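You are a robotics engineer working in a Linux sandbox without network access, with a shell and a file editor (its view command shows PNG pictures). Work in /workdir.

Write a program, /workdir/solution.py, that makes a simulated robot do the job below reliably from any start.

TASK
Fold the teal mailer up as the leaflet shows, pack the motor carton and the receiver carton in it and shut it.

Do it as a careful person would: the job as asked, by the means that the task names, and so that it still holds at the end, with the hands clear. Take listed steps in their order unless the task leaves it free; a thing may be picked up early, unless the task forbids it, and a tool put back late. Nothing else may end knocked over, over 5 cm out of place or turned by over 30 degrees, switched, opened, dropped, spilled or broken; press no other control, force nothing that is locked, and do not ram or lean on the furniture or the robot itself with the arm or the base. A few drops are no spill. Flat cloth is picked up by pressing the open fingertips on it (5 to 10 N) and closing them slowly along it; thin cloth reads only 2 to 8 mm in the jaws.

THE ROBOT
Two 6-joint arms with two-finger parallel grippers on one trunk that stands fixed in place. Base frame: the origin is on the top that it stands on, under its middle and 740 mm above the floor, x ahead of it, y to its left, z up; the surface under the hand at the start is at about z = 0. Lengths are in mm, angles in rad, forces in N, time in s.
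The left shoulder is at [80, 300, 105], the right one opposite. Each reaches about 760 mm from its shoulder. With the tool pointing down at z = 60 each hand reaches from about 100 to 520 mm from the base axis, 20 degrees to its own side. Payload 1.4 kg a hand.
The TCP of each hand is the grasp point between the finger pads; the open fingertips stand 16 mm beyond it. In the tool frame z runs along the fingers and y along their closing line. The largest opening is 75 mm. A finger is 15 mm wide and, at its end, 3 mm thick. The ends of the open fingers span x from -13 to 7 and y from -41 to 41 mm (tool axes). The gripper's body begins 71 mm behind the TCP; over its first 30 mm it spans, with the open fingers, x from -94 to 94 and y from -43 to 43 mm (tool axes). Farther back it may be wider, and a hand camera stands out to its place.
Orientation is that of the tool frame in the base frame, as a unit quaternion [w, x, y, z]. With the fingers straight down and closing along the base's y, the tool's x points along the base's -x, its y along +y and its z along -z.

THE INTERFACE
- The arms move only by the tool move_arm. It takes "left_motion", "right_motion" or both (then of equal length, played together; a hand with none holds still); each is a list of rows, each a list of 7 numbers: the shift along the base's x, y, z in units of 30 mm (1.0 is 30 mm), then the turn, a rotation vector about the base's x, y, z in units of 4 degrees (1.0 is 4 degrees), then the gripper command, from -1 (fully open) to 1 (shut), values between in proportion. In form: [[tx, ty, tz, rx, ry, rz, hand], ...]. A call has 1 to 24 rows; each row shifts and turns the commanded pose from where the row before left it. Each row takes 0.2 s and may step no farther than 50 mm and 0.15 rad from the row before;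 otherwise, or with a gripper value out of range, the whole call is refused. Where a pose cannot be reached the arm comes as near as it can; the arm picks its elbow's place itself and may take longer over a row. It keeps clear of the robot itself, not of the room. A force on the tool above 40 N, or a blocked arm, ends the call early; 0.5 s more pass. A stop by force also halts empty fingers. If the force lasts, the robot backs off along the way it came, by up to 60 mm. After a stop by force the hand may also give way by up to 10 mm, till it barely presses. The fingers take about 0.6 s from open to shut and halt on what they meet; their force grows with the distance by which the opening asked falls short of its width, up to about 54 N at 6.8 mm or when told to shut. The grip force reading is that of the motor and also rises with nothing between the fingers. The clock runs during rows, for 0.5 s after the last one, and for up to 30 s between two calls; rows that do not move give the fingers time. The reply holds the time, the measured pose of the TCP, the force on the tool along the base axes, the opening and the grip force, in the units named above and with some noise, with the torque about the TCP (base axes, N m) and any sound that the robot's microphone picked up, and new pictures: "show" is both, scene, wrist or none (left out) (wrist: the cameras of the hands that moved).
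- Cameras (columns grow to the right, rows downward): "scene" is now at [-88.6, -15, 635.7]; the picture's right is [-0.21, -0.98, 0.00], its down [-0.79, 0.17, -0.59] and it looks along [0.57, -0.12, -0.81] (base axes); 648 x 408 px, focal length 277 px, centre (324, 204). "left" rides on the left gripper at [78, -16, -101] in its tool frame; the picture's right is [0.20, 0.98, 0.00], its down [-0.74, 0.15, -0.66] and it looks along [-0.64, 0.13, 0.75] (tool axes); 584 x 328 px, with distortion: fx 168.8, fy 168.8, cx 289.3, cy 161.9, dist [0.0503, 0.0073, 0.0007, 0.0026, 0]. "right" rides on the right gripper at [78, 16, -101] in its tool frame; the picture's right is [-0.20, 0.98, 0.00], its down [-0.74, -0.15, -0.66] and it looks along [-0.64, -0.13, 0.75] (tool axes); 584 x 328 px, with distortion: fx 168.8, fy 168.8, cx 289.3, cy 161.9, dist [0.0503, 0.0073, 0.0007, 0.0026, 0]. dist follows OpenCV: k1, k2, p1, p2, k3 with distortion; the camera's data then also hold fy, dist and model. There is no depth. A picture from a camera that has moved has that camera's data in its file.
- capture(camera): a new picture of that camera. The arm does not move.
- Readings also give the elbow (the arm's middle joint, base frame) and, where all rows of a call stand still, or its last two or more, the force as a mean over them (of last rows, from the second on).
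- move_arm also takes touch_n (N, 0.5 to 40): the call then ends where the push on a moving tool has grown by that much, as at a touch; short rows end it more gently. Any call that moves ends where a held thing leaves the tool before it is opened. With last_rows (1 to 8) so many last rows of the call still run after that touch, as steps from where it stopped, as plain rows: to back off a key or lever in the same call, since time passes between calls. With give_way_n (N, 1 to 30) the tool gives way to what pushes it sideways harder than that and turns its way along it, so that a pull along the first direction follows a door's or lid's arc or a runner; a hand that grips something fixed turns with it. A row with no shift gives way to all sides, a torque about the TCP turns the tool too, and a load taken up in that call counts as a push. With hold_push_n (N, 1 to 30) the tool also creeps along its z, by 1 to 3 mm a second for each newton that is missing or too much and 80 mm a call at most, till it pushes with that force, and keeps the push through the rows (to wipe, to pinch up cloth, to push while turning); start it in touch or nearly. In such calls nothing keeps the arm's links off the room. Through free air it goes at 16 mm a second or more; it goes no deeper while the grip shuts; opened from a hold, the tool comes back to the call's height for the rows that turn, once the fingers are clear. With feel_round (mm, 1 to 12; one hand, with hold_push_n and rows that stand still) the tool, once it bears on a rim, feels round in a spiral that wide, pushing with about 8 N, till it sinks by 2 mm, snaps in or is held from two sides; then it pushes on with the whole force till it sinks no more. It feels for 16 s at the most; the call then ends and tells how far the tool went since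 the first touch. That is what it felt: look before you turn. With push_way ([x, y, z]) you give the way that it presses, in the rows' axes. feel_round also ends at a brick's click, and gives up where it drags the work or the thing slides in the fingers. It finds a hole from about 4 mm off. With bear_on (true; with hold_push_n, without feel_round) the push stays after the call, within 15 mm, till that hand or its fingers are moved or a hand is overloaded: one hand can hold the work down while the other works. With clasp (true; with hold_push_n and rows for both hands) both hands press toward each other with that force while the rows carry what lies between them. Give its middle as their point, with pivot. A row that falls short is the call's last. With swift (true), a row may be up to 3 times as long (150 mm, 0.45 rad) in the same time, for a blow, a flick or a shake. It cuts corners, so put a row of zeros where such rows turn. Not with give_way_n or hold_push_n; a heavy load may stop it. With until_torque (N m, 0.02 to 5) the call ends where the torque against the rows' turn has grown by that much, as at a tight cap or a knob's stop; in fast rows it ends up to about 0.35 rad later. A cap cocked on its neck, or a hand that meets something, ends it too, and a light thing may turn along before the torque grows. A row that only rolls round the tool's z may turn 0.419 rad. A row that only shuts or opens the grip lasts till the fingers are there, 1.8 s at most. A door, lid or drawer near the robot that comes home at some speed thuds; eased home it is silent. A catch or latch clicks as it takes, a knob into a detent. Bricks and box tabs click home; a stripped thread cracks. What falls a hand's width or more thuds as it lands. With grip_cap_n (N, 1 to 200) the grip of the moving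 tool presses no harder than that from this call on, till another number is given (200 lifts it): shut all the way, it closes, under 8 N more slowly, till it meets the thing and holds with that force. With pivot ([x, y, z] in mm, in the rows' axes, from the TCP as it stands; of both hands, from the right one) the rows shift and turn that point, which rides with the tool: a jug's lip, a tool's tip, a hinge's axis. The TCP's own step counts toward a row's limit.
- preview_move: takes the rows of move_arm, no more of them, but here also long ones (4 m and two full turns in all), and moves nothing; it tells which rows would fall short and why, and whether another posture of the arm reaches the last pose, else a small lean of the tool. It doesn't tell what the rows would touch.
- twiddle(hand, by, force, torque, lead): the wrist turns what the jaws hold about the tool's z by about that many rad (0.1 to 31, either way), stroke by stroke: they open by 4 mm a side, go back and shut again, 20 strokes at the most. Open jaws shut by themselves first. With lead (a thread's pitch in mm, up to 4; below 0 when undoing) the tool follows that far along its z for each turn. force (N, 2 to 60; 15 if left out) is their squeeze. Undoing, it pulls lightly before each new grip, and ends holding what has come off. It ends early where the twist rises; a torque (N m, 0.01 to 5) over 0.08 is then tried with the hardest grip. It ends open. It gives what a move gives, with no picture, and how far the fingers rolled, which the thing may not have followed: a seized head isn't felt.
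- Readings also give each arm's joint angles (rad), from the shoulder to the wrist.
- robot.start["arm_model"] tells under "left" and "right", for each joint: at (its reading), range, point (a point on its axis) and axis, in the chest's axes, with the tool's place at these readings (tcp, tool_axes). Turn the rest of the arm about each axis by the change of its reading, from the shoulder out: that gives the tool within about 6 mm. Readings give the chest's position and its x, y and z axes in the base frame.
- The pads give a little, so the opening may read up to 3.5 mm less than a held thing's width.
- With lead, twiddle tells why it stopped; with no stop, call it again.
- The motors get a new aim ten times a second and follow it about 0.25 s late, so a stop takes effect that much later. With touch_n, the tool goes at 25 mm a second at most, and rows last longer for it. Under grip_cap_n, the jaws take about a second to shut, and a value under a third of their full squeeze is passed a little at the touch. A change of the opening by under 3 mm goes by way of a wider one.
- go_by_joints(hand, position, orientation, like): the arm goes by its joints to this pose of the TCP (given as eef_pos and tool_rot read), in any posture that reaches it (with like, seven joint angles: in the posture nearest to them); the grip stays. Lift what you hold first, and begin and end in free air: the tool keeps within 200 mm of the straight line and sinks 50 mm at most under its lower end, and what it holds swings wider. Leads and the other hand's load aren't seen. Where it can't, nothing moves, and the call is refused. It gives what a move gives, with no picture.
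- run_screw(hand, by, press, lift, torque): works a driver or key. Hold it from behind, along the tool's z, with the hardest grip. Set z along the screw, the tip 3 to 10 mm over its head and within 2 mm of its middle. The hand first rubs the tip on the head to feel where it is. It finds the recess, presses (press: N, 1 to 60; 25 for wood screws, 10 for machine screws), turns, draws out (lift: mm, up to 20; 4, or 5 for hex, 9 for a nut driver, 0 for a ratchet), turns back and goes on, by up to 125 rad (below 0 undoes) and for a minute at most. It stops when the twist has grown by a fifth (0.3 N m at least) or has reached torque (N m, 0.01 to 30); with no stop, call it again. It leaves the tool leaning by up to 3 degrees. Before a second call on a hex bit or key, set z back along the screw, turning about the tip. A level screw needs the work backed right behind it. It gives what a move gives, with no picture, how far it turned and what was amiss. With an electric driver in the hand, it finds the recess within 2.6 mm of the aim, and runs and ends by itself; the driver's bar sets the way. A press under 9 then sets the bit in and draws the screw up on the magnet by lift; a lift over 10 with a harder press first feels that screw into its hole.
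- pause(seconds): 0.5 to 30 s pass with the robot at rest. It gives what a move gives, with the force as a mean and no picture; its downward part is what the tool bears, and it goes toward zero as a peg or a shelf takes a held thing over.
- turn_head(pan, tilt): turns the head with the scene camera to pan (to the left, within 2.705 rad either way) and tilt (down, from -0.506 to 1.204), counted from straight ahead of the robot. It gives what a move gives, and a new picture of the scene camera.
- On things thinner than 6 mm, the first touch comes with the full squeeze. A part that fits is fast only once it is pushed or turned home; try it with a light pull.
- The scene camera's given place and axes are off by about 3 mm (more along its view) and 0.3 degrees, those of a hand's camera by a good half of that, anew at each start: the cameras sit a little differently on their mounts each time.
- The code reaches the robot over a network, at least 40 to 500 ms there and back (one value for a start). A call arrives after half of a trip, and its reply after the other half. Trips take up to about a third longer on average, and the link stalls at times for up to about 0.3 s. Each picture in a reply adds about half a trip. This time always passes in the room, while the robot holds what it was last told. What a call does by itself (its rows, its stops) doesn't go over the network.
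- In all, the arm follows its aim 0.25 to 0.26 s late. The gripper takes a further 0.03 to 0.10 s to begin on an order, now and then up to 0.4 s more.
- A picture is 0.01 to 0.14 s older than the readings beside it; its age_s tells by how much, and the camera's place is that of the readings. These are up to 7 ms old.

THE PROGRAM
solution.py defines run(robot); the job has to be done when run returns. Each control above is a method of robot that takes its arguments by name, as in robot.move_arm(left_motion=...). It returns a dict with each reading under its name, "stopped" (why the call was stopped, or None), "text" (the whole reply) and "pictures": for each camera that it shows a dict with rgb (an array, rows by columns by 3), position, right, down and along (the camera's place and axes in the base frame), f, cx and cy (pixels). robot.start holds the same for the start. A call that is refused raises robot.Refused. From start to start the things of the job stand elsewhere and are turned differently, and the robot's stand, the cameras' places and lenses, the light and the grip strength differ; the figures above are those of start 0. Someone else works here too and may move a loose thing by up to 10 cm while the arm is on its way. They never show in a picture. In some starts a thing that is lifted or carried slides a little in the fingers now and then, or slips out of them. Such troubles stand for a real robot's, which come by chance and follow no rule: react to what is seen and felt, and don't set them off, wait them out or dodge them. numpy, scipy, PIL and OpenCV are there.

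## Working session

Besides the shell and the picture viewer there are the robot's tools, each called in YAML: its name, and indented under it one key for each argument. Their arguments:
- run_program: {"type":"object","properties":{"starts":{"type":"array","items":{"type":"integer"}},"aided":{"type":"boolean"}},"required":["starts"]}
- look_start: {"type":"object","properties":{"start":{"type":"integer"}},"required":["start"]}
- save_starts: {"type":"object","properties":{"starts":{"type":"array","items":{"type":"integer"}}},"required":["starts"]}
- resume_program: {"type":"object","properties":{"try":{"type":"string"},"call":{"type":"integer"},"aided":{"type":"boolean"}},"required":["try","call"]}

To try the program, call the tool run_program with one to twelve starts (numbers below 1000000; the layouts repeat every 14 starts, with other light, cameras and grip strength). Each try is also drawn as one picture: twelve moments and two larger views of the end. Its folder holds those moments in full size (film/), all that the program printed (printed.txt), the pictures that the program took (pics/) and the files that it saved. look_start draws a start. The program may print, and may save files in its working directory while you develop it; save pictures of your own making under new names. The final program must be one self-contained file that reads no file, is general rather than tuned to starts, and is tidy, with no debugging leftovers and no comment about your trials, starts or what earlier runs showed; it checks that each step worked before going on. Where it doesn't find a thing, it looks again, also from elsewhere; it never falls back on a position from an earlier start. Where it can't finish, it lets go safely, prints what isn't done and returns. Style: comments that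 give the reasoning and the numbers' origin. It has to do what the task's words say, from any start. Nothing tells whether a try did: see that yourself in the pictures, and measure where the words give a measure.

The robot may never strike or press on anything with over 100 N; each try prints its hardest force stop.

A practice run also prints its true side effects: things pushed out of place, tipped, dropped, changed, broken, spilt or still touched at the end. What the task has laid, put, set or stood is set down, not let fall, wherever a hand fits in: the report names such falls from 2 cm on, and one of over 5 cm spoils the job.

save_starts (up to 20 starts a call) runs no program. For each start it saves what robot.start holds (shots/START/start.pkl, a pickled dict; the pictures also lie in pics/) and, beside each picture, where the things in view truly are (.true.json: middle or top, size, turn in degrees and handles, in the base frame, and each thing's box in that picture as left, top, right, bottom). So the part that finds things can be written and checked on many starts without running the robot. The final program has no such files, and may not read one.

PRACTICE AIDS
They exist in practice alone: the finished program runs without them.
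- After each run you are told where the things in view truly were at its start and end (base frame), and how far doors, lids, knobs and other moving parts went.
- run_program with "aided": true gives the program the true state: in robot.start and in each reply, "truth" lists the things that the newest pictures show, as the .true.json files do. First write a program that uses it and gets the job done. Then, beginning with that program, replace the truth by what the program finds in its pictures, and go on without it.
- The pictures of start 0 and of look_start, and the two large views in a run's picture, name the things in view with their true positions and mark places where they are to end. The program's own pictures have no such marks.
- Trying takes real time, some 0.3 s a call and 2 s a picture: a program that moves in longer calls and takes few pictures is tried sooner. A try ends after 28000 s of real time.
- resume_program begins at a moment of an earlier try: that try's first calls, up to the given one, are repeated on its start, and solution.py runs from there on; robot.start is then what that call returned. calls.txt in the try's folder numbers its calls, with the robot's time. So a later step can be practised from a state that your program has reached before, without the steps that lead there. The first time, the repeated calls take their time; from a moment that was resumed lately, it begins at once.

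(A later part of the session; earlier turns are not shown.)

```bash
cd /workdir; cat src/f_fold.py
```

```text
# --------------------------------------------------------------------------- folding

# A crease springs back to about 0.6 of the angle that it was bent to, so each is bent far past the
# angle at which it is to stay. The mailer's places keep its base on a bench that ends at x = 300.
QUARTER = (245, -40, 90)        # the front wall points at the right hand
STATION = {"left": (256, -44, -16), "right": (254, -18, 12)}      # for work on that side
WING_STATION = {"left": (248, -35, 8), "right": (245, -18, -10)}
LID_STATION = (241, -11, 0)
# At the side walls the hand works just ahead of the middle, leaning so that its wide side clears the lid.
SIDE_U, SIDE_PITCH = -3, 30


def arc(r, angle, off=0):
    """Distance from the base's middle and height of a point r along the front or back wall, raised
    by the angle, and `off` to its outside."""
    return fold((49 + r, 0, CARD / 2 - off), back=angle)[[0, 2]]


def leaning(cam, toward, angle):
    """Tool axes for a hand whose top leans by the angle toward a bearing."""
    return turn_deg([-sind(toward), cosd(toward), 0], angle) @ attitude(cam)


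def side_on(tilt):
    """Tool axes for a hand that comes at the flat lid from the side, with a finger on either face,
    and points toward the hinge by the tilt."""
    z, x = np.array([-sind(tilt), -cosd(tilt), 0]), np.array([-cosd(tilt), sind(tilt), 0])
    return np.column_stack([x, np.cross(z, x), z])


def moved(way, shift):
    return Way(way.tip + shift, way.R, way.width, (0, 0, 0))


class Folder(Packer):
    def is_at(self, place, distance=15, angle=8):
        off = self.eyes.place() - place
        return np.hypot(*off[:2]) < distance and abs(wrap(off[2])) < angle

    def press(self, h, f, spot, pose, force, height=70):
        """Holds the card down on the bench with the shut fingertips."""
        at = lambda z, force=0: f.way((*spot, z), pose, 0, (0, 0, -force))
        self.hands.go({h: [at(height), at(14)]}, step=25)
        self.hands.go({h: [at(4), at(4, force)]}, step=6, rest=1)

    def release(self, h, height=70):
        self.hands.go({h: [Way(force=(0, 0, 0)), Way(self.hands.goal[h].tip * [1, 1, 0] + height * UP)]}, step=20)

    def stroke(self, goal):
        """Both hands press on the flat blank, 184 mm apart, and turn and shift it toward the goal.
        It follows about four fifths of their turn."""
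        H, f, off = self.hands, self.frame("left"), goal - self.eyes.place()
        shift, wanted = np.r_[off[:2], 0] / max(1, abs(wrap(off[2])) / 45), np.clip(wrap(off[2]) / 0.8, -70, 70)

        def spot(h, k):
            bearing = 90 * SIGN[h] + spin * (k - 0.5)
            return f.point((10, 0, 0)) + k * shift + [ahead + 92 * cosd(bearing), 92 * sind(bearing), 0]

        def at(h, k, z, force=0, pull=0):
            way = Frame(spot(h, k), h).way((0, 0, z), (cam[h], 16, 0), 0, (0, 0, -force))
            way.force += pull * unit(spot(h, k + 0.01) - spot(h, k) + [1e-9, 0, 0])
            return way

        def on_card(h):
            u, v, _ = f.local(spot(h, 0))
            return abs(u) < 98 and abs(v) < 108 or 0 < u < 240 and abs(v) < 60

        # Near the post and the arms' columns the hands press further forward and turn it less.
        options = []
        for spin in (wanted, wanted / 2, 0):
            for ahead in (0, 25, 50, 75):
                rooms = {h: [] for h in HANDS}
                for bearing in (180, 160, 200):
                    cam = dict.fromkeys(HANDS, bearing)
                    for h in HANDS:
                        rooms[h].append((min(45, self.room(h, [at(h, k, 4) for k in (0, 1)])), -abs(bearing - 180), bearing))
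                if all(map(on_card, HANDS)):
                    options.append((min(max(rooms[h])[0] for h in HANDS) + 0.2 * abs(spin) - 0.02 * ahead,
                                    spin, ahead, [max(rooms[h])[2] for h in HANDS]))
        _, spin, ahead, bearings = max(options)
        cam = dict(zip(HANDS, bearings))
        H.go({h: [moved(at(h, 0, 45), [35, 0, 0]), at(h, 0, 25)] for h in HANDS})
        H.go({h: [at(h, 0, 8), at(h, 0, 4, 7)] for h in HANDS}, step=12, rest=1)
        H.go({h: [at(h, k, 4, 7, 3.5) for k in np.linspace(0, 1, 7)[1:]] for h in HANDS}, step=6, rest=1)
        H.go({h: [at(h, 1, 4), at(h, 1, 30)] for h in HANDS}, step=15, rest=1)
        self.look({"yaw": self.eyes["yaw"] + 0.8 * spin}, ())

    def flick(self):
        """No finger gets under a panel that lies flat. A fingertip pushes on the front wall's cut
        edge with 14 N, so that it does not slip, and lifts it with the 3 N that the crease takes."""
        H, f, edge = self.hands, self.frame("right", -90), 109.5
        at = lambda v, z, force=(0, 0, 0): f.way((20, v + 1, z), (180, 0, 0), 0, force)

        def lifted(a):
            lift = 3.1 * min(1, a / 18)
            return at(*arc(60.5, a, 1.5), (0, -14 * cosd(a) - lift * sind(a), -14 * sind(a) + lift * cosd(a)))

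        H.go({"right": [at(edge + 14, 60), at(edge + 12, 8)]}, step=25)
        H.go({"right": [at(edge + 10, 0, (0, 0, -4)), at(edge, 0, (0, -2, -4)), at(edge, 0, (0, -14, -4))]}, step=4, rest=1)
        H.go({"right": [lifted(a) for a in np.linspace(0, 34, 7)]}, step=3)
        H.go({"right": [lifted(20), at(*arc(60.5, 17, 1.5), (0, -3, 0)), at(edge + 15, 25)]}, step=10)
        H.go({"right": f.way((22, 135, 30), (180, 55, 0), 0)}, step=20, rest=1)
        self.look(hands=["right"])

    def front_wall(self, attempt):
        """The left hand holds the base down; the right one gets under the wall and lays it over."""
        H = self.hands
        self.until("turning the blank", lambda: self.is_at(QUARTER), lambda n: self.stroke(QUARTER), 8)
        self.park()
        self.look()
        self.press("left", self.frame("left", -90), (0, 20), (180, 25, 0), 27)
        self.until("lifting the front wall's edge", lambda: self.eyes["front"] > 6, lambda n: self.flick())
        f = self.frame("right", -90)

        def at(a, off=3, force=0):
            v, z = arc(48, a, off)
            return f.way((22, v, max(z, 3.5)), (180, np.interp(a, [30, 100, 160], [55, 45, 25]), 0), 0,
                         force * np.array([0, -sind(a), cosd(a)]))

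        low = lambda v, z, force: f.way((22, v, z), (180, 55, 0), 0, force)
        H.go({"right": [low(125, 25, (0, 0, 0)), low(120, 3.5, (0, 0, -1))]}, step=12, rest=1)
        H.go({"right": low(97, 3.5, (0, -3, -1))}, step=5, rest=1)
        H.go({"right": [at(a, force=3) for a in np.linspace(10, 120, 15)]}, step=10, rest=1)
        H.go({"right": [at(a, force=4.5) for a in np.linspace(125, 165, 8)]}, step=5, rest=2)
        H.go({"right": [at(a) for a in np.linspace(165, 60, 8)] + [moved(at(60, 20), 50 * UP)]}, step=20)
        self.release("left")
        self.park()
        self.look({"front": 83})

    def swing(self, attempt):
        """Takes the blank by its upright front wall and turns it to HOME."""
        H, start, (u, z) = self.hands, self.eyes.place(), arc(35, self.eyes["front"])
        at = lambda place, up, width: Frame(place, "left").way((-u if width else -49, 25, z + up), (90, 0, 10), width)
        off = np.r_[(HOME - start)[:2], wrap(HOME[2] - start[2])]
        H.go({"left": [at(start, 60, 40), at(start, 0, 40)]}, step=20)
        H.go({"left": at(start, 0, 0)}, step=3, rest=3)
        H.go({"left": [at(start + k * off, 0, 0) for k in np.linspace(0, 1, 8)]}, step=15, rest=1)
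        H.go({"left": Way(width=40)}, rest=3)
        H.go({"left": at(HOME, 60, 40)})
        self.park()
        self.look(zip(("x", "y", "yaw"), HOME))

    def back_wall(self, attempt):
        """The lid overhangs the bench, so the right hand gets under it and lifts it with the back
        wall. The left hand holds the base, and moves out to the side wall before the lid gets to it."""
        H, start = self.hands, self.eyes["back"] - 15
        self.until("turning the blank round", lambda: self.is_at(HOME, 20), self.swing)
        f, g = self.frame("right"), self.frame("left")

        def under_lid(a):
            u, z = arc(173, a, np.interp(a, [0, 60, 90, 130], [30, 20, 8, 3]))
            pose = (180, np.interp(a, [0, 20, 90, 150], [64, 68, 55, 30]), np.interp(a, [80, 120], [0, -10]))
            return f.way((u, np.interp(a, [60, 90], [35, 42]), z), pose, 0)

        def on_wall(a, force=0, off=3):
            (u, z), push = arc(52, a, off), 165 if force > 5 else a
            return f.way((u, 20, z), (180, np.interp(a, [120, 130, 146], [35, 32, 15]), -5), 0,
                         force * np.array([-sind(push), 0, cosd(push)]))

        if start < 15:
            start = 32
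            self.press("left", g, (-8, 55), (90, 0, 33), 18, 90)
            H.go({"right": [f.way((222, 130, 60), (180, 64, 5), 0), f.way((222, 105, -25), (180, 64, 0), 0),
                            f.way((222, 35, -38), (180, 64, 0), 0)]}, step=25)
            H.go({"right": [under_lid(a) for a in np.linspace(0, 76, 10)]}, step=25, rest=1)
            H.go({"right": [under_lid(a) for a in np.linspace(76, start, 6)]}, step=25)
            self.release("left", 40)
        else:
            H.go({"right": [moved(under_lid(start), f.axes @ [0, out, 0]) for out in (130, 0)]}, step=25)
        H.go({"left": g.way((0, 137, 50), (180, 28, 0), 0)})
        self.press("left", g, (0, 137), (180, 28, 0), 20, 40)
        H.go({"right": [under_lid(a) for a in np.linspace(start, 130, 13)]}, step=25, rest=1)
        # The last of the way is pressed on the wall itself, or the lid's crease would give instead.
        # The ears bear on the side walls by then, and their creases yield by a degree or two a second.
        H.go({"right": [on_wall(130, 2, 6), on_wall(138, 4)]}, step=15, rest=1)
        H.go({"right": [on_wall(143, 10), on_wall(147, 18)]}, step=6, rest=1)
        for force in range(19, 27):
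            u, _, z = f.local(H.tip("right"))
            if np.degrees(np.arctan2(z - CARD / 2, u - 49)) > 151.5 + 4 * attempt:
                break
            H.go({"right": on_wall(149, force)}, rest=2)
        H.go({"right": [on_wall(a) for a in np.linspace(146, 85, 6)]
              + [on_wall(85, 0, 15), moved(on_wall(85, 0, 15), f.axes @ [20, 145, 20])]}, step=20)
        self.release("left")
        self.park()
        self.look({"back": 85, "left back ear": -20, "right back ear": -20})

    def on_front(self, f, a, width, up=0, force=0):
        """A hand that comes from its side and has the front wall, at the angle a, between its fingers."""
        return f.way(fold((-88, 54, CARD / 2), front=a) + [-0.2 * up, 0, up], (90, max(a - 90, -14), 27 - up / 8), width, (0, 0, -force))

    def hold_front(self, h, place, upright=90):
        """Takes the mailer by its front wall, moves it to a place and holds it down there."""
        if self.holding and self.holding[0] == h:
            return
        self.let_go()
        H, f, a = self.hands, self.frame(h), self.eyes["front"]
        H.go({h: [self.on_front(f, min(a, upright), 36, up) for up in (60, 0)]}, step=25)
        H.go({h: self.on_front(f, a, 0)}, rest=2)
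        if H.width(h) > 8:
            raise Setback("the front wall is not in the grip")
        f = Frame(place, h)
        H.go({h: [self.on_front(f, upright, 0), self.on_front(f, upright, 0, force=10)]}, step=15, rest=1)
        self.holding = h, f, upright
        self.look({**dict(zip(("x", "y", "yaw"), place)), "front": upright})
        if not self.is_at(place, 20, 10):
            raise Setback("the mailer has not come along")

    def let_go(self, look=True):
        if self.holding:
            (h, f, a), self.holding = self.holding, None
            self.hands.go({h: [Way(force=(0, 0, 0)), Way(width=36), Way(width=36), self.on_front(f, a, 36, 60)]}, step=25)
            self.park(h)
            if look:
                self.look()

    def back_ear(self, h):
        """Two sweeps of the fingertip: one from behind the wall, and one from the side that takes
        the ear nearly flat onto the wall."""
        self.hold_front(OTHER[h], STATION[h])
        H, f, back = self.hands, self.frame(h), min(self.eyes["back"], 86)

        def at(a, R, force=0):
            # The push on the ear also turns the wall: forward at first, then backward.
            angles = dict(back_ear=a, back=back + force * np.interp(a, [0, 90, 150], [3, 0, -8]))
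            return f.way(fold((71, 113.7, -4), **angles), R, 0, spin(**angles) @ [0, 0, force])

        R = leaning(195, 104, 56)
        H.go({h: [moved(at(-20, R), f.axes @ shift) for shift in ([20, 55, 40], [28, 25, 15], [28, 0, 0])]}, step=25)
        H.go({h: [at(a, R, 1.7 * (a > -10)) for a in np.linspace(-20, 118, 9)]}, step=10, rest=2)
        H.go({h: [at(a, R) for a in (95, 70, 45)] + [moved(at(35, R), f.axes @ [0, 60, 30])]}, step=14, rest=1)
        R = leaning(80, 116, 48)
        H.go({h: [moved(at(18, R), f.axes @ shift) for shift in ([-20, 75, 35], [-8, 28, 8], [0, 0, 0])]}, step=20, rest=1)
        H.go({h: [at(a, R, 1.7 * (a > 45)) for a in np.linspace(28, 172, 13)]}, step=12, rest=1)
        H.go({h: [at(a, R) for a in np.linspace(157, 80, 5)] + [moved(at(80, R), f.axes @ [-10, 45, 15])]}, step=20, rest=1)
        self.look({f"{h} back ear": 90})

    def front_ear(self, h):
        self.hold_front(OTHER[h], STATION[h])
        H, f = self.hands, self.frame(h)

        def at(a, force=0):
            angles = dict(front_ear=a, front=self.eyes["front"])
            return f.way(fold((-82, 112.7, -4), **angles), leaning(92, 84, 46), 0, spin(**angles) @ [0, 0, force])

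        H.go({h: [moved(at(0), f.axes @ [0, 45, 10]), moved(at(-50), f.axes @ [-5, 30, 10]), at(-50)]}, step=25)
        H.go({h: [at(a, 1.7 * (a > 0)) for a in np.linspace(-35, 158, 15)]}, step=12, rest=1)
        # Only from behind the wall does an ear that still stands out show against the bench.
        H.go({h: [at(a) for a in np.linspace(143, 70, 6)]
              + [moved(at(70), f.axes @ shift) for shift in ([0, 60, 30], [80, 85, 40])]}, step=20, rest=1)
        self.look({f"{h} front ear": 90})
        self.park(h)

    def right_back_wall(self, h):
        """A back wall that leans back lifts its ears into the way of the side walls. A push behind
        the lid sets it up as far as the ears allow."""
        H, f, start = self.hands, self.frame(h), self.eyes["back"]

        def at(a, out=0):
            u, z = arc(112, a, 5)
            return f.way((u, 84 + out, z), (180, 62, 6), 0)

        H.go({h: [at(start, 90), at(start - 18, 80), at(start - 18)]}, step=25)
        H.go({h: [at(a) for a in np.linspace(start - 18, 94, 5)]}, step=12, rest=1)
        H.go({h: [at(72), at(70, 80), at(90, 100)]}, step=20)
        self.park(h)
        self.look()

    def raise_side(self, h):
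        """The holding hand tips the mailer by 8 degrees, which lifts this side off the bench. The
        other gets under it and raises the outer wall."""
        H, f, (o, g, upright) = self.hands, self.frame(h), self.holding
        held, tipped, edge = self.on_front(g, upright, 0), turn_deg(g.axes[:, 0], 8 * SIGN[h]), g.point((0, 83, 0))
        low = lambda v, z: f.way((SIDE_U, v, z), (180, 48, 0), 0)

        def raised(a, force=0):
            return f.way(fold((SIDE_U, 194, -4 - 17 * sind(max(42 - a, 0))), outer=a),
                         (180, np.interp(a, [15, 90], [48, 60]), np.interp(a, [10, 60], [0, SIDE_PITCH])), 0,
                         spin(outer=a) @ [0, 0, force])

        H.go({o: Way(edge + tipped @ (held.tip - edge) + 2 * UP, tipped @ held.R, 0, (0, 0, 0)), h: low(232, 40)}, step=25)
        H.go({h: [low(228, 7), low(194, 6)]}, step=14)
        H.go({o: [held, self.on_front(g, upright, 0, force=12)], h: raised(14)}, step=12, rest=1)
        H.go({h: [raised(a, 1) for a in np.linspace(14, 94, 9)]}, step=18, rest=1)

    def raise_sprung_side(self, h):
        """A side that has sprung open is taken between the open fingers, the lower one under it."""
        H, f, start = self.hands, self.frame(h), min(self.eyes[f"{h} outer"], 85) - 10

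        def at(a, out=0):
            return f.way(fold((SIDE_U, 138, -2), outer=a) + [0, out, 0], (180, 55, SIDE_PITCH), OPEN, finger=(0, 1, -1))

        H.go({h: [at(start, 75), at(start)]}, step=20)
        H.go({h: [at(a) for a in np.linspace(start, 92, 6)]}, step=12, rest=1)

    def side_wall(self, h):
        """Raises the outer wall, rolls the inner one over the ears and presses its tabs home."""
        self.hold_front(OTHER[h], STATION[h])
        H, again = self.hands, h in self.rolled
        if self.eyes["back"] < 83 and self.eyes[f"{h} outer"] < 70:
            self.right_back_wall(h)
        self.raise_sprung_side(h) if again else self.raise_side(h)
        self.look({f"{h} outer": 90}, ())
        if self.eyes[f"{h} outer"] < 70:
            raise Setback(f"the {h} outer wall has not come up")
        f, clicks = self.frame(h), H.clicks

        def rolled(a, width=None, load=1):
            """One finger turns the inner wall by a, while the other backs the outer wall. The first
            slides away from the creases as it goes: under that pull the narrow top folds first."""
            inner, r = max(a - 90, min(a / 2, 7)), np.interp(a, [5, 60, 120, 155], [24, 30, 41, 48])
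            tip = fold((SIDE_U, 151 + r, -0.5), inner=inner, top=a - inner, outer=90)
            roll = np.interp(a, [30, 45, 70, 90, 120, 150, 170], [60, 56, 42, 33, 20, 7, 3])
            if width is None:
                width = min(OPEN, (85.5 - tip[1]) / cosd(roll)) if a > 45 else OPEN
            force = load * spin(top=a, outer=90) @ [0, 1.5, 120 / (r + 7)]
            return f.way(tip, (180, roll, SIDE_PITCH), width, np.minimum(force, 0), finger=(0, -1, 1))

        if not again:
            H.go({h: [rolled(5, width, 0) for width in np.linspace(0, OPEN, 11)]}, step=12)
            H.go({h: [rolled(a) for a in (15, 30, 45)]}, step=6, rest=1)
        self.rolled.add(h)
        # The halts give the top's crease time to take its set.
        for angles in ((60, 72), (84, 96), (108, 120), (130, 140), (150, 155)):
            H.go({h: [rolled(a) for a in angles]}, step=6, rest=1)
        self.seat(h, clicks)

    def seat(self, h, clicks):
        """The fingers pinch the double wall to its finished thickness, which brings the tabs over
        their slots, and slide down it, which pulls the tabs in. Tabs that stay in their slots
        without a click are pressed home from above."""
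        H, f = self.hands, self.frame(h)
        at = lambda z, width, force=0: f.way((SIDE_U, 80, z), (180, 3, SIDE_PITCH), width, (0, 0, -force))
        for width, force in ((9.1, 8), (8.7, 13)):
            if H.clicks == clicks:
                H.go({h: at(21, width)}, step=3, rest=2)
                H.go({h: [at(19, width, 6), at(8, width, force)]}, step=2.5, rest=2)
                H.go({h: Way(force=(0, 0, 0))}, rest=1)
            if H.clicks == clicks:
                H.go({h: [Way(width=15), at(24, 15)]}, step=8)
        v = f.local(H.tip(h))[1]
        H.go({h: [Way(width=30), Way(width=30), f.way((SIDE_U - 15, v + 3, 80), (180, 6, SIDE_PITCH), 30)]}, step=20, rest=1)
        shut = {f"{h} {name}": 90 for name in ("outer", "top", "inner", "front ear", "back ear")}
        for spot in (0, -20, 15):
            if H.clicks == clicks:
                self.look(shut, ())
                if self.eyes[f"{h} outer"] < 80:
                    break
                top = lambda z, force=0: self.frame(h).way((spot, 79, z), (180, 10, SIDE_PITCH), 0, (0, 0, -force))
                H.go({h: [top(80), top(80), top(66)]}, step=10)
                H.go({h: [top(62, 8), top(62, 18)]}, step=3, rest=3)
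                H.go({h: [top(64), top(80)]}, step=10)
        self.park(h)
        if H.clicks > clicks:
            self.eyes.locked |= set(shut)
        self.look(shut)

    def fold_tray(self):
        eyes = self.eyes
        self.until("folding the front wall", lambda: eyes["front"] > 70, self.front_wall)
        self.until("folding the back wall", lambda: eyes["back"] > 81.5, self.back_wall)
        self.clear_bench()
        for h in ("right", "left"):
            self.until(f"folding the {h} back ear", lambda: eyes[f"{h} back ear"] > 65, lambda n: self.back_ear(h))
            self.until(f"folding the {h} front ear", lambda: eyes[f"{h} front ear"] > 65, lambda n: self.front_ear(h))
        for h in ("left", "right"):
            self.until(f"folding the {h} side", lambda: f"{h} inner" in eyes.locked, lambda n: self.side_wall(h))
        self.let_go()

    def bring_to(self, place):
        def attempt(n):
            self.hold_front("left", place, 82)
            self.let_go()

        self.until("moving the tray", lambda: self.is_at(place, 18, 9), attempt)

    def tuck_flap(self, attempt):
        """The left hand pinches the lid below the crease. The right one twists the flap over, and
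        then presses it further with one finger."""
        H, f, g = self.hands, self.frame("right"), self.frame("left")
        lid = dict(lid=self.eyes["lid"], back=self.eyes["back"])
        aside = lambda way, shift: moved(way, f.axes @ shift)

        def on_lid(width, out=0):
            return g.way(fold((158 + out * sind(24), 60 + out * cosd(24), CARD / 2), **lid), spin(**lid) @ side_on(24), width)

        def on_flap(a, width, out=0):
            return f.way(fold((237.5 + out * sind(55), 12 + out * cosd(55), CARD / 2), tuck=a, **lid),
                         spin(tuck=a, **lid) @ side_on(55), width)

        def over_flap(a, out=0, force=2):
            off = 1.5 + 3 * max(cosd(a), 0)
            tip = (203.5 + 44 * cosd(a) + off * sind(a) + out, 12 + out, 1.5 + 44 * sind(a) - off * cosd(a))
            push = force * np.interp(a, [48, 88], [0, 1]) * np.array([-max(cosd(a), 0), 0, -sind(a)])
            return f.way(fold(tip, **lid), spin(**lid) @ side_on(55), 60, push, finger=(-1, 0, 0))

        H.go({"left": [on_lid(55, 90), on_lid(55)]}, step=25)
        H.go({"left": on_lid(0)}, rest=2)
        start = self.eyes["tuck"]
        H.go({"right": [aside(on_flap(start, 50), shift) for shift in ([0, 150, -50], [0, 90, -10], [0, 50, 0], [0, 0, 0])]}, step=25)
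        H.go({"right": on_flap(start, 0)}, rest=2)
        H.go({"right": [on_flap(a, 0) for a in np.linspace(start, 94, 10)[1:]]}, step=20, rest=1)
        H.go({"right": [on_flap(a, 0) for a in np.linspace(94, 48, 5)[1:]] + [on_flap(48, 30)] * 2 + [on_flap(48, 30, 40)]}, step=20)
        H.go({"right": [over_flap(48, 25), over_flap(40)]}, step=20)
        H.go({"right": [over_flap(a) for a in np.linspace(48, 90, 6)]}, step=15, rest=1)
        H.go({"right": [over_flap(a) for a in np.linspace(90, 110 + 8 * attempt, 4)]}, step=8, rest=1)
        H.go({"right": [over_flap(a, force=0) for a in np.linspace(95, 55, 4)]
              + [over_flap(55, 15, 0), aside(over_flap(55, 15, 0), [0, 90, 0])]}, step=15)
        H.go({"left": [on_lid(55)] * 3 + [on_lid(55, 90)]}, step=25)
        self.park()
        self.look({"tuck": 57})

    def wing(self, h, attempt):
        """One finger turns the wing in while the other backs the lid, and both pinch it nearly flat."""
        self.hold_front(OTHER[h], WING_STATION[h], 82)
        H, f, start = self.hands, self.frame(h), self.eyes["back"] + 0.4 * self.eyes["lid"] - 12

        def at(a, back=90, out=0, width=None):
            off = 1.5 + 3 * max(cosd(a), 0)
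            depth, force = 40 * sind(a) - off * cosd(a), 0
            if width is None:
                width = 60 if a < 100 else min(60, depth + np.interp(a, [100, 130], [12, 1.5]))
                force = 2.4 * (back > 80)
            tip = (154, 71.4 + 40 * cosd(a) + off * sind(a) + out, 1.5 + depth + np.interp(a, [0, 30, 90, 130], [0, 8, 5, 0]))
            return f.way(fold(tip, back=back), spin(back=90) @ side_on(24), width,
                         (-force * max(cosd(a), 0), -force * sind(a), 0), finger=(-1, 0, 0))

        H.go({h: [at(0, start, 60), at(0, start)]}, step=25)
        H.go({h: [at(0, back) for back in np.linspace(start, 90, 4)] + [at(a) for a in np.linspace(0, 100, 9)]}, step=12, rest=1)
        H.go({h: [at(a) for a in np.linspace(100, 165 + 4 * attempt, 8)]}, step=8, rest=2)
        H.go({h: [at(a, width=72) for a in np.linspace(145, 85, 4)] + [at(85, out=70, width=72)]}, step=15)
        self.park(h)
        self.look({f"{h} wing": 90})

    def shut(self, attempt):
        """One finger lies on the tuck flap and one behind the lid. The flap is kept bent far enough
        to pass inside the front wall while the lid comes down; then the lid is pressed home."""
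        H, f, flap, back = self.hands, self.frame("right"), min(self.eyes["tuck"], 75), self.eyes["back"]
        ajar = self.eyes["lid"] + back - 90 if attempt else 0       # where an earlier attempt has left the lid
        v, r, bent, lag, lift = 4, 38, 116, 20, 2
        normal = lambda a: np.array([-sind(a), 0, cosd(a)])

        def on_flap(a, lid=0, lean=0, behind=0, up=0, load=0.7):
            """The flap at a and the lid at `lid`; the hand leans forward by `lean`, and the rear
            finger stays `behind` the lid. The forces are those that the two creases take."""
            if lid < ajar:
                lid, lean = ajar, lean + ajar - lid
            angles = dict(lid=lid, back=np.interp(a, [flap + 10, 95], [back, 91]))
            tip = fold((203.5 + r, v, -1.5 * max(cosd(a + lid - lean), 0)), tuck=a, **angles)
            R, (along, _, across) = spin(back=90 + lean), spin(**angles).T
            width = (tip - fold((150, 0, 0), **angles)) @ across / (R[:, 2] @ across)
            lever = (tip - width * R[:, 2] - fold((110, v, 0), **angles)) @ along
            on_tuck = 160 * np.interp(a, [flap, bent], [0.15, 1]) / r
            on_lid = max(0, 170 * min(1, lid / 15) - on_tuck * (r + 93.5 * cosd(a))) / lever * (behind == 0)
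            force = load * (on_lid * normal(lid + 90) + on_tuck * normal(lid + a + 90))
            return f.way(tip + (up + lift) * UP, R @ side_on(50), min(OPEN, width + behind), np.minimum(force, [0, 99, 99]),
                         finger=R[:, 2])

        reach = 93.5 - r * sind(bent - 90 + lag) / cosd(lag)

        def on_lid(lid, lean, width, force=3, up=0):
            return f.way(fold((110 + reach, v, 0), lid=lid, back=91) + (up + lift) * UP, spin(back=90 + lean) @ side_on(50),
                         width, (0, 0, -force), finger=(1, 0, 1))

        if ajar < 60:
            start = on_flap(flap, behind=18, up=30, load=0)
            H.go({"right": [moved(start, f.axes @ shift) for shift in ([0, 150, -30], [0, 90, 0], [0, 0, 0])]}, step=25)
            H.go({"right": [on_flap(a, np.interp(a, [flap, 85], [0, 4]), np.interp(a, [70, 95], [0, 5 - lag]),
                                    np.interp(a, [flap, 100], [18, 12])) for a in np.linspace(flap, 94, 6)]}, step=8, rest=1)
            H.go({"right": [on_flap(96, 5, 5 - lag, 5), on_flap(bent - 8, 7, 7 - lag)]}, step=4, rest=1)
            for a, lids, step in ((bent - 8, (10, 16, 22), 10), (bent - 8, (28, 33, 38), 10), (bent, (46, 50, 54), 8), (bent, (58, 63), 8)):
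                H.go({"right": [on_flap(a, lid, lid - lag) for lid in lids]}, step=step, rest=1)
            H.go({"right": [on_lid(64, 33, 45), on_lid(64, 26, 50), on_lid(65, 20, 55), on_lid(67, 15, 60)]}, step=10, rest=1)
        else:
            H.go({"right": on_lid(67, 15, 60, 0, 30)})
        H.go({"right": [on_lid(lid, 12, 60) for lid in (72, 78, 84, 90)] + [on_lid(90, 12, 60, 10)]}, step=5, rest=2)
        # The front finger then squeezes the front wall against the flap, which holds by friction.
        H.go({"right": [on_lid(90, 12, width, 10) for width in np.linspace(56, 95.5 - reach, 8)]}, step=5, rest=2)
        H.go({"right": [on_lid(90, 12, 32, 6), on_lid(90, 12, 36, 6), on_lid(90, 12, 36, 0), on_lid(90, 12, 36, 0, 30)]}, step=6)
        H.go({"right": on_lid(90, 0, 60, 0, 100)})
        self.park()
        self.look({"lid": 90, "tuck": 90, "back": 90, "front": 90})

    def close_lid(self):
        eyes = self.eyes
        self.bring_to(LID_STATION)
        self.until("folding the tuck flap", lambda: eyes["tuck"] > 45, self.tuck_flap)
        for h in HANDS:
            self.until(f"folding the {h} wing", lambda: eyes[f"{h} wing"] > 80, lambda n: self.wing(h, n))
        self.let_go()
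        self.until("shutting the lid", lambda: eyes["lid"] + eyes["back"] > 175, self.shut)
```

```bash
cd /workdir; cat src/a_core.py
```

```text
import copy
import re

import cv2
import numpy as np
from scipy.ndimage import map_coordinates
from scipy.spatial.distance import cdist
from scipy.spatial.transform import Rotation

HANDS = ("left", "right")
OTHER = {"left": "right", "right": "left"}
SIGN = {"left": 1, "right": -1}
UP = np.array([0.0, 0.0, 1.0])


class GiveUp(Exception):
    """A step could not be completed."""


class Setback(GiveUp):
    """One attempt at a step went wrong."""


# --------------------------------------------------------------------------- geometry

def unit(v):
    v = np.asarray(v, float)
    return v / np.linalg.norm(v)


def turn(v):
    """Rotation matrix of a rotation vector (rad)."""
    x, y, z = v
    a = np.sqrt(x * x + y * y + z * z)
    K = np.array([[0, -z, y], [z, 0, -x], [-y, x, 0]], float)
    if a < 1e-9:
        return np.eye(3) + K
    return np.eye(3) + np.sin(a) / a * K + (1 - np.cos(a)) / a ** 2 * K @ K


def turn_deg(axis, angle):
    return turn(np.asarray(axis, float) * np.radians(angle))


def turn_between(A, B):
    """Rotation vector that takes the axes A to the axes B."""
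    return Rotation.from_matrix(B @ A.T).as_rotvec()


def shift_between(a, b):
    """Shift and turn from one pose (place, axes) to another."""
    return np.r_[b[0] - a[0], turn_between(a[1], b[1])]


def orthonormal(M):
    U, _, V = np.linalg.svd(M)
    return U @ V


def sind(a):
    return np.sin(np.radians(a))


def cosd(a):
    return np.cos(np.radians(a))


def wrap(a):
    return (a + 180) % 360 - 180


def attitude(cam, roll=0, pitch=0):
    """Tool axes for a hand that points down.

    cam is the bearing of the hand's camera side (the tool's x, the straight side of the fingers).
    pitch leans the hand's top toward that side; roll then leans it toward the bearing cam - 90.
    The closing line stays in the upright plane square to cam.
    """
    down = np.diag([1.0, -1.0, -1.0])
    return turn_deg(UP, cam) @ turn_deg([1, 0, 0], roll) @ turn_deg([0, 1, 0], pitch) @ down


class Way:
    """A way point: the place midway between the fingertips, the tool's axes, the opening, and the
    force that the tips are to press with. What is None stays as it was."""

    def __init__(self, tip=None, R=None, width=None, force=None):
        self.tip = None if tip is None else np.asarray(tip, float)
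        self.R = R
        self.width = width
        self.force = None if force is None else np.asarray(force, float)

    def after(self, last):
        pick = lambda a, b: b if a is None else a
        return Way(pick(self.tip, last.tip), pick(self.R, last.R),
                   pick(self.width, last.width), pick(self.force, last.force))


# --------------------------------------------------------------------------- arms

TIP = 16.0                      # fingertips beyond the TCP
OPEN = 75.0
JOINTS = [0, 1, 3, 4, 5, 6]     # the third of the seven readings is a dummy
# Joint stiffness (N m/rad) and the lag that friction causes (rad), both from the difference
# between commanded and measured joint angles under known loads and in free motion.
STIFFNESS = np.array([80.0, 80.0, 80.0, 10.0, 10.0, 10.0])
FRICTION_LAG = np.radians([0.25, 0.6, 0.65, 0.65, 0.5, 0.3])


class Arm:
    """One arm's kinematics, in terms of its joint readings."""

    def __init__(self, model, chest):
        self.at = np.array(model["at"])[JOINTS]
        self.limits = np.array(model["range"])[JOINTS]
        self.points = np.array(model["point"])[JOINTS] + chest
        self.axes = np.array([unit(a) for a in np.array(model["axis"])[JOINTS]])
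        self.tcp = np.array(model["tcp"]) + chest
        self.R = orthonormal(np.array(model["tool_axes"]).T)
        self.usual = self.solve(np.array([280, 220 * np.sign(self.points[0, 1]), 50]), attitude(180), self.at)[0]
        self.usual_place = self.pose(self.usual)[0]

    def corrected(self, errors):
        """The arm as it truly is. The errors are six joint offsets (degrees), how far the TCP is off
        in a usual posture (mm), and the tilt of the whole arm about x and y (degrees)."""
        arm, tilt = copy.copy(self), turn(np.radians([*errors[9:], 0]))
        arm.at = self.at - np.radians(errors[:6])
        shift = self.usual_place + errors[6:9] - tilt @ arm.pose(self.usual)[0]
        arm.points, arm.tcp = self.points @ tilt.T + shift, tilt @ self.tcp + shift
        arm.axes, arm.R = self.axes @ tilt.T, tilt @ self.R
        return arm

    def chain(self, q):
        """TCP, tool axes, and each joint's point and axis at the joint angles q."""
        R, t = np.eye(3), np.zeros(3)
        points, axes = np.empty((6, 3)), np.empty((6, 3))
        for i in range(6):
            points[i], axes[i] = R @ self.points[i] + t, R @ self.axes[i]
            R = R @ turn(self.axes[i] * (q[i] - self.at[i]))
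            t = points[i] - R @ self.points[i]
        return R @ self.tcp + t, R @ self.R, points, axes

    def pose(self, q):
        return self.chain(q)[:2]

    def solve(self, p, R, q, margin=None):
        """Joint angles for a TCP pose, starting from q, and the error left (mm; 150 mm a rad).
        With a margin the readings stay that far within their limits; where a limit is in the way,
        the fingertips keep their place and the tool leans instead."""
        q = np.array(q, float)
        low, high = (-np.inf, np.inf) if margin is None else self.limits.T + [[margin], [-margin]]
        for _ in range(50):
            now, R_now, points, axes = self.chain(q)
            tip = now + TIP * R_now[:, 2]
            error = np.r_[p + TIP * R[:, 2] - tip, 150 * turn_between(R_now, R)]
            J = np.vstack([np.cross(axes, tip - points).T, 150 * axes.T])
            step = np.linalg.solve(J.T @ J + 25 * np.eye(6), J.T @ error)
            blocked = ((q <= low) & (step < 0)) | ((q >= high) & (step > 0))
            if blocked.any():
                weight = np.array([1, 1, 1, 0.15, 0.15, 0.15])
                J = J * weight[:, None] * ~blocked
                step = np.linalg.solve(J.T @ J + 25 * np.eye(6), J.T @ (error * weight))
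            if np.abs(step).max() < 5e-5:
                break
            q = np.clip(q + step * min(1, 0.4 / np.abs(step).max()), low, high)
        return q, np.linalg.norm(error)

    def levers(self, q):
        """Joint torque (N m) for each newton at the fingertips: 6 x 3."""
        p, R, points, axes = self.chain(q)
        return np.cross(axes, p + TIP * R[:, 2] - points) / 1000


class Hands:
    """Moves the fingertips along way points in true coordinates.

    The joints are soft, so each row's command is the wanted posture plus what friction and the
    wanted contact force will take away from it.
    """

    def __init__(self, robot):
        self.robot = robot
        self.reading = dict(robot.start)
        chest = np.array(self.reading["chest position"])
        self.model = {h: Arm(robot.start["arm_model"][h], chest) for h in HANDS}   # as the controller has it
        self.arm = dict(self.model)                                                # as calibrated
        self.command = {h: self.read_pose(h) for h in HANDS}
        self.clicks = 0
        self.heading = {h: np.zeros(6) for h in HANDS}      # each joint's last direction, -1 to 1
        self.goal = {h: Way(self.tip(h), self.pose(h)[1], OPEN, np.zeros(3)) for h in HANDS}

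    def correct(self, h, errors):
        """Takes on a calibration; the hand stays where it is."""
        self.arm[h] = self.model[h].corrected(errors)
        self.goal[h] = Way(self.tip(h), self.pose(h)[1], self.goal[h].width, np.zeros(3))

    def joints(self, h):
        return np.array(self.reading[h + "_joint angles"])[JOINTS]

    def read_pose(self, h):
        w, x, y, z = self.reading[h + "_tool_rot"]
        return np.array(self.reading[h + "_eef_pos"]), Rotation.from_quat([x, y, z, w]).as_matrix()

    def fine_joints(self, h):
        """The pose reading has more digits than the joint readings."""
        return self.model[h].solve(*self.read_pose(h), self.joints(h))[0]

    def pose(self, h):
        return self.arm[h].pose(self.fine_joints(h))

    def tip(self, h):
        p, R = self.pose(h)
        return p + TIP * R[:, 2]

    def width(self, h):
        return self.reading[h + "_width"]

    def force(self, h):
        """The force that the fingertips exert, from how far the joints lag behind their command."""
        arm, q = self.arm[h], self.fine_joints(h)
        lag = self.model[h].solve(*self.command[h], q)[0] - q - self.heading[h] * FRICTION_LAG
        doubt = STIFFNESS * FRICTION_LAG
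        return np.linalg.lstsq(arm.levers(q) / doubt[:, None], STIFFNESS * lag / doubt, rcond=None)[0]

    def take(self, reply):
        self.reading.update(reply)
        self.clicks += len(re.findall(r"heard:.*click", reply["text"]))
        return reply

    def arc_to(self, h, way, wide):
        """Way points that swing round the arm's first axis to `way`, at least so wide in the
        middle. The hand turns the way round that its last joint allows."""
        foot = self.arm[h].points[0] * [1, 1, 0]

        def polar(way):
            x, y, z = way.tip - foot
            bearing = np.degrees(np.arctan2(y, x))
            R = turn_deg(UP, -bearing) @ way.R
            lean = unit(np.cross(R[:, 2], UP) + [1e-9, 0, 0]) * np.arccos(np.clip(-R[2, 2], -1, 1))
            back = -turn(-lean) @ R[:, 0]
            return np.array([bearing, np.hypot(x, y), z, np.degrees(np.arctan2(back[1], back[0])), *lean])

        first, last, ways = polar(self.goal[h]), polar(way), []
        for k in np.linspace(0, 1, 9)[1:-1]:
            bearing, radius, z, twist, *lean = first + k * (last - first)
            radius += max(0, wide - radius) * min(1, 1.5 * np.sin(np.pi * k))
            about = turn_deg(UP, bearing)
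            ways.append(Way(foot + about @ [radius, 0, z], about @ turn(lean) @ attitude(180 + twist), way.width))
        return ways + [way]

    def line_to(self, h, way):
        last = self.goal[h]
        return [Way(last.tip + k * (way.tip - last.tip), turn(k * turn_between(last.R, way.R)) @ last.R, way.width)
                for k in np.linspace(0, 1, 9)[1:]]

    def plan(self, h, ways, step):
        """Cuts the way into rows. Each is (commanded pose, goal, joint headings)."""
        arm, last, heading = self.arm[h], self.goal[h], self.heading[h]
        q = arm.solve(last.tip - TIP * last.R[:, 2], last.R, self.joints(h), 0.02)[0]
        rows = []
        for way in ways:
            way = way.after(last)
            spin = turn_between(last.R, way.R)
            count = int(np.ceil(max(1e-6, np.linalg.norm(way.tip - last.tip) / step,
                                    np.linalg.norm(spin) / min(0.115, 0.012 * step),
                                    np.linalg.norm(way.force - last.force) / 4)))
            for k in np.arange(1, count + 1) / count:
                goal = Way(last.tip + k * (way.tip - last.tip), turn(k * spin) @ last.R, way.width,
                           last.force + k * (way.force - last.force))
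                before = q
                q, miss = arm.solve(goal.tip - TIP * goal.R[:, 2], goal.R, q, 0.02)
                if miss > 1:
                    self.out_of_reach(h, goal, miss, q)
                heading = np.clip(heading + (q - before) / np.radians(0.05), -1, 1)
                aim = q + heading * FRICTION_LAG + arm.levers(q) @ goal.force / STIFFNESS
                aim = np.clip(aim, arm.limits[:, 0] + 0.003, arm.limits[:, 1] - 0.003)
                rows.append((self.model[h].pose(aim), goal, heading))
            last = way
        return rows

    def out_of_reach(self, h, goal, miss, q):
        pass

    def go(self, moves, step=35, rest=0, **options):
        """moves maps each hand to a way point or a list of them; step is mm a row (0.2 s)."""
        plans = {h: self.plan(h, w if isinstance(w, list) else [w], step) for h, w in moves.items()}
        rows = [{h: plan[min(i, len(plan) - 1)] for h, plan in plans.items()}
                for i in range(max(map(len, plans.values())) + rest)]
        idle = {h: (self.command[h], self.goal[h], self.heading[h]) for h in HANDS if h not in moves}
        while rows:
            # A stop takes the pressure off a hand that only holds; it is put back with the next rows.
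            restored = {h: row for h, row in idle.items() if self.command[h] is not row[0]}
            rows = self.split([{**restored, **row} for row in rows])
            rows = rows[self.send(rows[:24], options):]

    def split(self, rows):
        """The interface allows 50 mm and 0.15 rad a row; longer ones are cut up."""
        short, last = [], dict(self.command)
        for row in rows:
            steps = {h: shift_between(last[h], row[h][0]) for h in row}
            parts = int(np.ceil(max(max(np.linalg.norm(s[:3]) / 49, np.linalg.norm(s[3:]) / 0.147, 1e-6)
                                    for s in steps.values())))
            for k in np.arange(1, parts + 1) / parts:
                short.append({h: ((last[h][0] + k * s[:3], turn(k * s[3:]) @ last[h][1]), *row[h][1:])
                              for h, s in steps.items()})
            last.update({h: row[h][0] for h in row})
        return short

    def send(self, rows, options):
        """Plays the rows in one call and tells how many of them ran."""
        motion = {}
        for h in rows[0]:
            poses = [self.command[h]] + [row[h][0] for row in rows]
            steps = [shift_between(a, b) for a, b in zip(poses, poses[1:])]
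            motion[h + "_motion"] = [[*map(float, s[:3] / 30), *map(float, np.degrees(s[3:]) / 4),
                                      float(1 - 2 * row[h][1].width / OPEN)] for s, row in zip(steps, rows)]
        reply = self.take(self.robot.move_arm(**motion, **options))
        stopped = re.search(r"stopped in row (\d+)", reply["text"])
        done = int(stopped.group(1)) if stopped else len(rows)
        for h in rows[0]:
            self.command[h], self.goal[h], self.heading[h] = rows[done - 1][h]
        if stopped or any("out of reach" in key for key in reply):
            # A stop sets the commanded poses of both hands to the measured ones.
            self.command = {h: self.read_pose(h) for h in HANDS}
            # Card between open fingers counts as held, and losing touch with it as a slip.
            if "left the tool" in reply["text"]:
                return done - 1
            for h in HANDS:
                self.heading[h] = np.zeros(6)
                self.goal[h] = Way(self.tip(h), self.pose(h)[1], self.goal[h].width, np.zeros(3))
            raise Setback(reply["stopped"] or "a pose was out of reach")
        return done


class Frame:
    """The mailer's frame as one hand sees it: origin under the middle of the base, u toward the
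    lid, v toward that hand's own side, z up. Both hands can so share one description of a move."""

    def __init__(self, place, hand):
        self.origin = np.array([place[0], place[1], 0.0])
        self.yaw, self.sign = place[2], SIGN[hand]
        self.axes = turn_deg(UP, self.yaw) @ np.diag([1.0, self.sign, 1.0])

    def point(self, p):
        return self.origin + self.axes @ np.asarray(p, float)

    def local(self, p):
        return self.axes.T @ (p - self.origin)

    def way(self, p, pose, width, force=(0, 0, 0), finger=None):
        """pose is (cam, roll, pitch) or the tool's axes. With finger, p is the tip of the finger
        that lies toward that direction."""
        R = attitude(*pose) if len(np.shape(pose)) == 1 else pose
        R = self.axes @ R @ np.diag([1.0, self.sign, 1.0])
        tip = self.point(p)
        if finger is not None:
            tip = tip - np.sign(R[:, 1] @ self.axes @ finger) * width / 2 * R[:, 1]
        return Way(tip, R, width, self.axes @ np.asarray(force, float))
```

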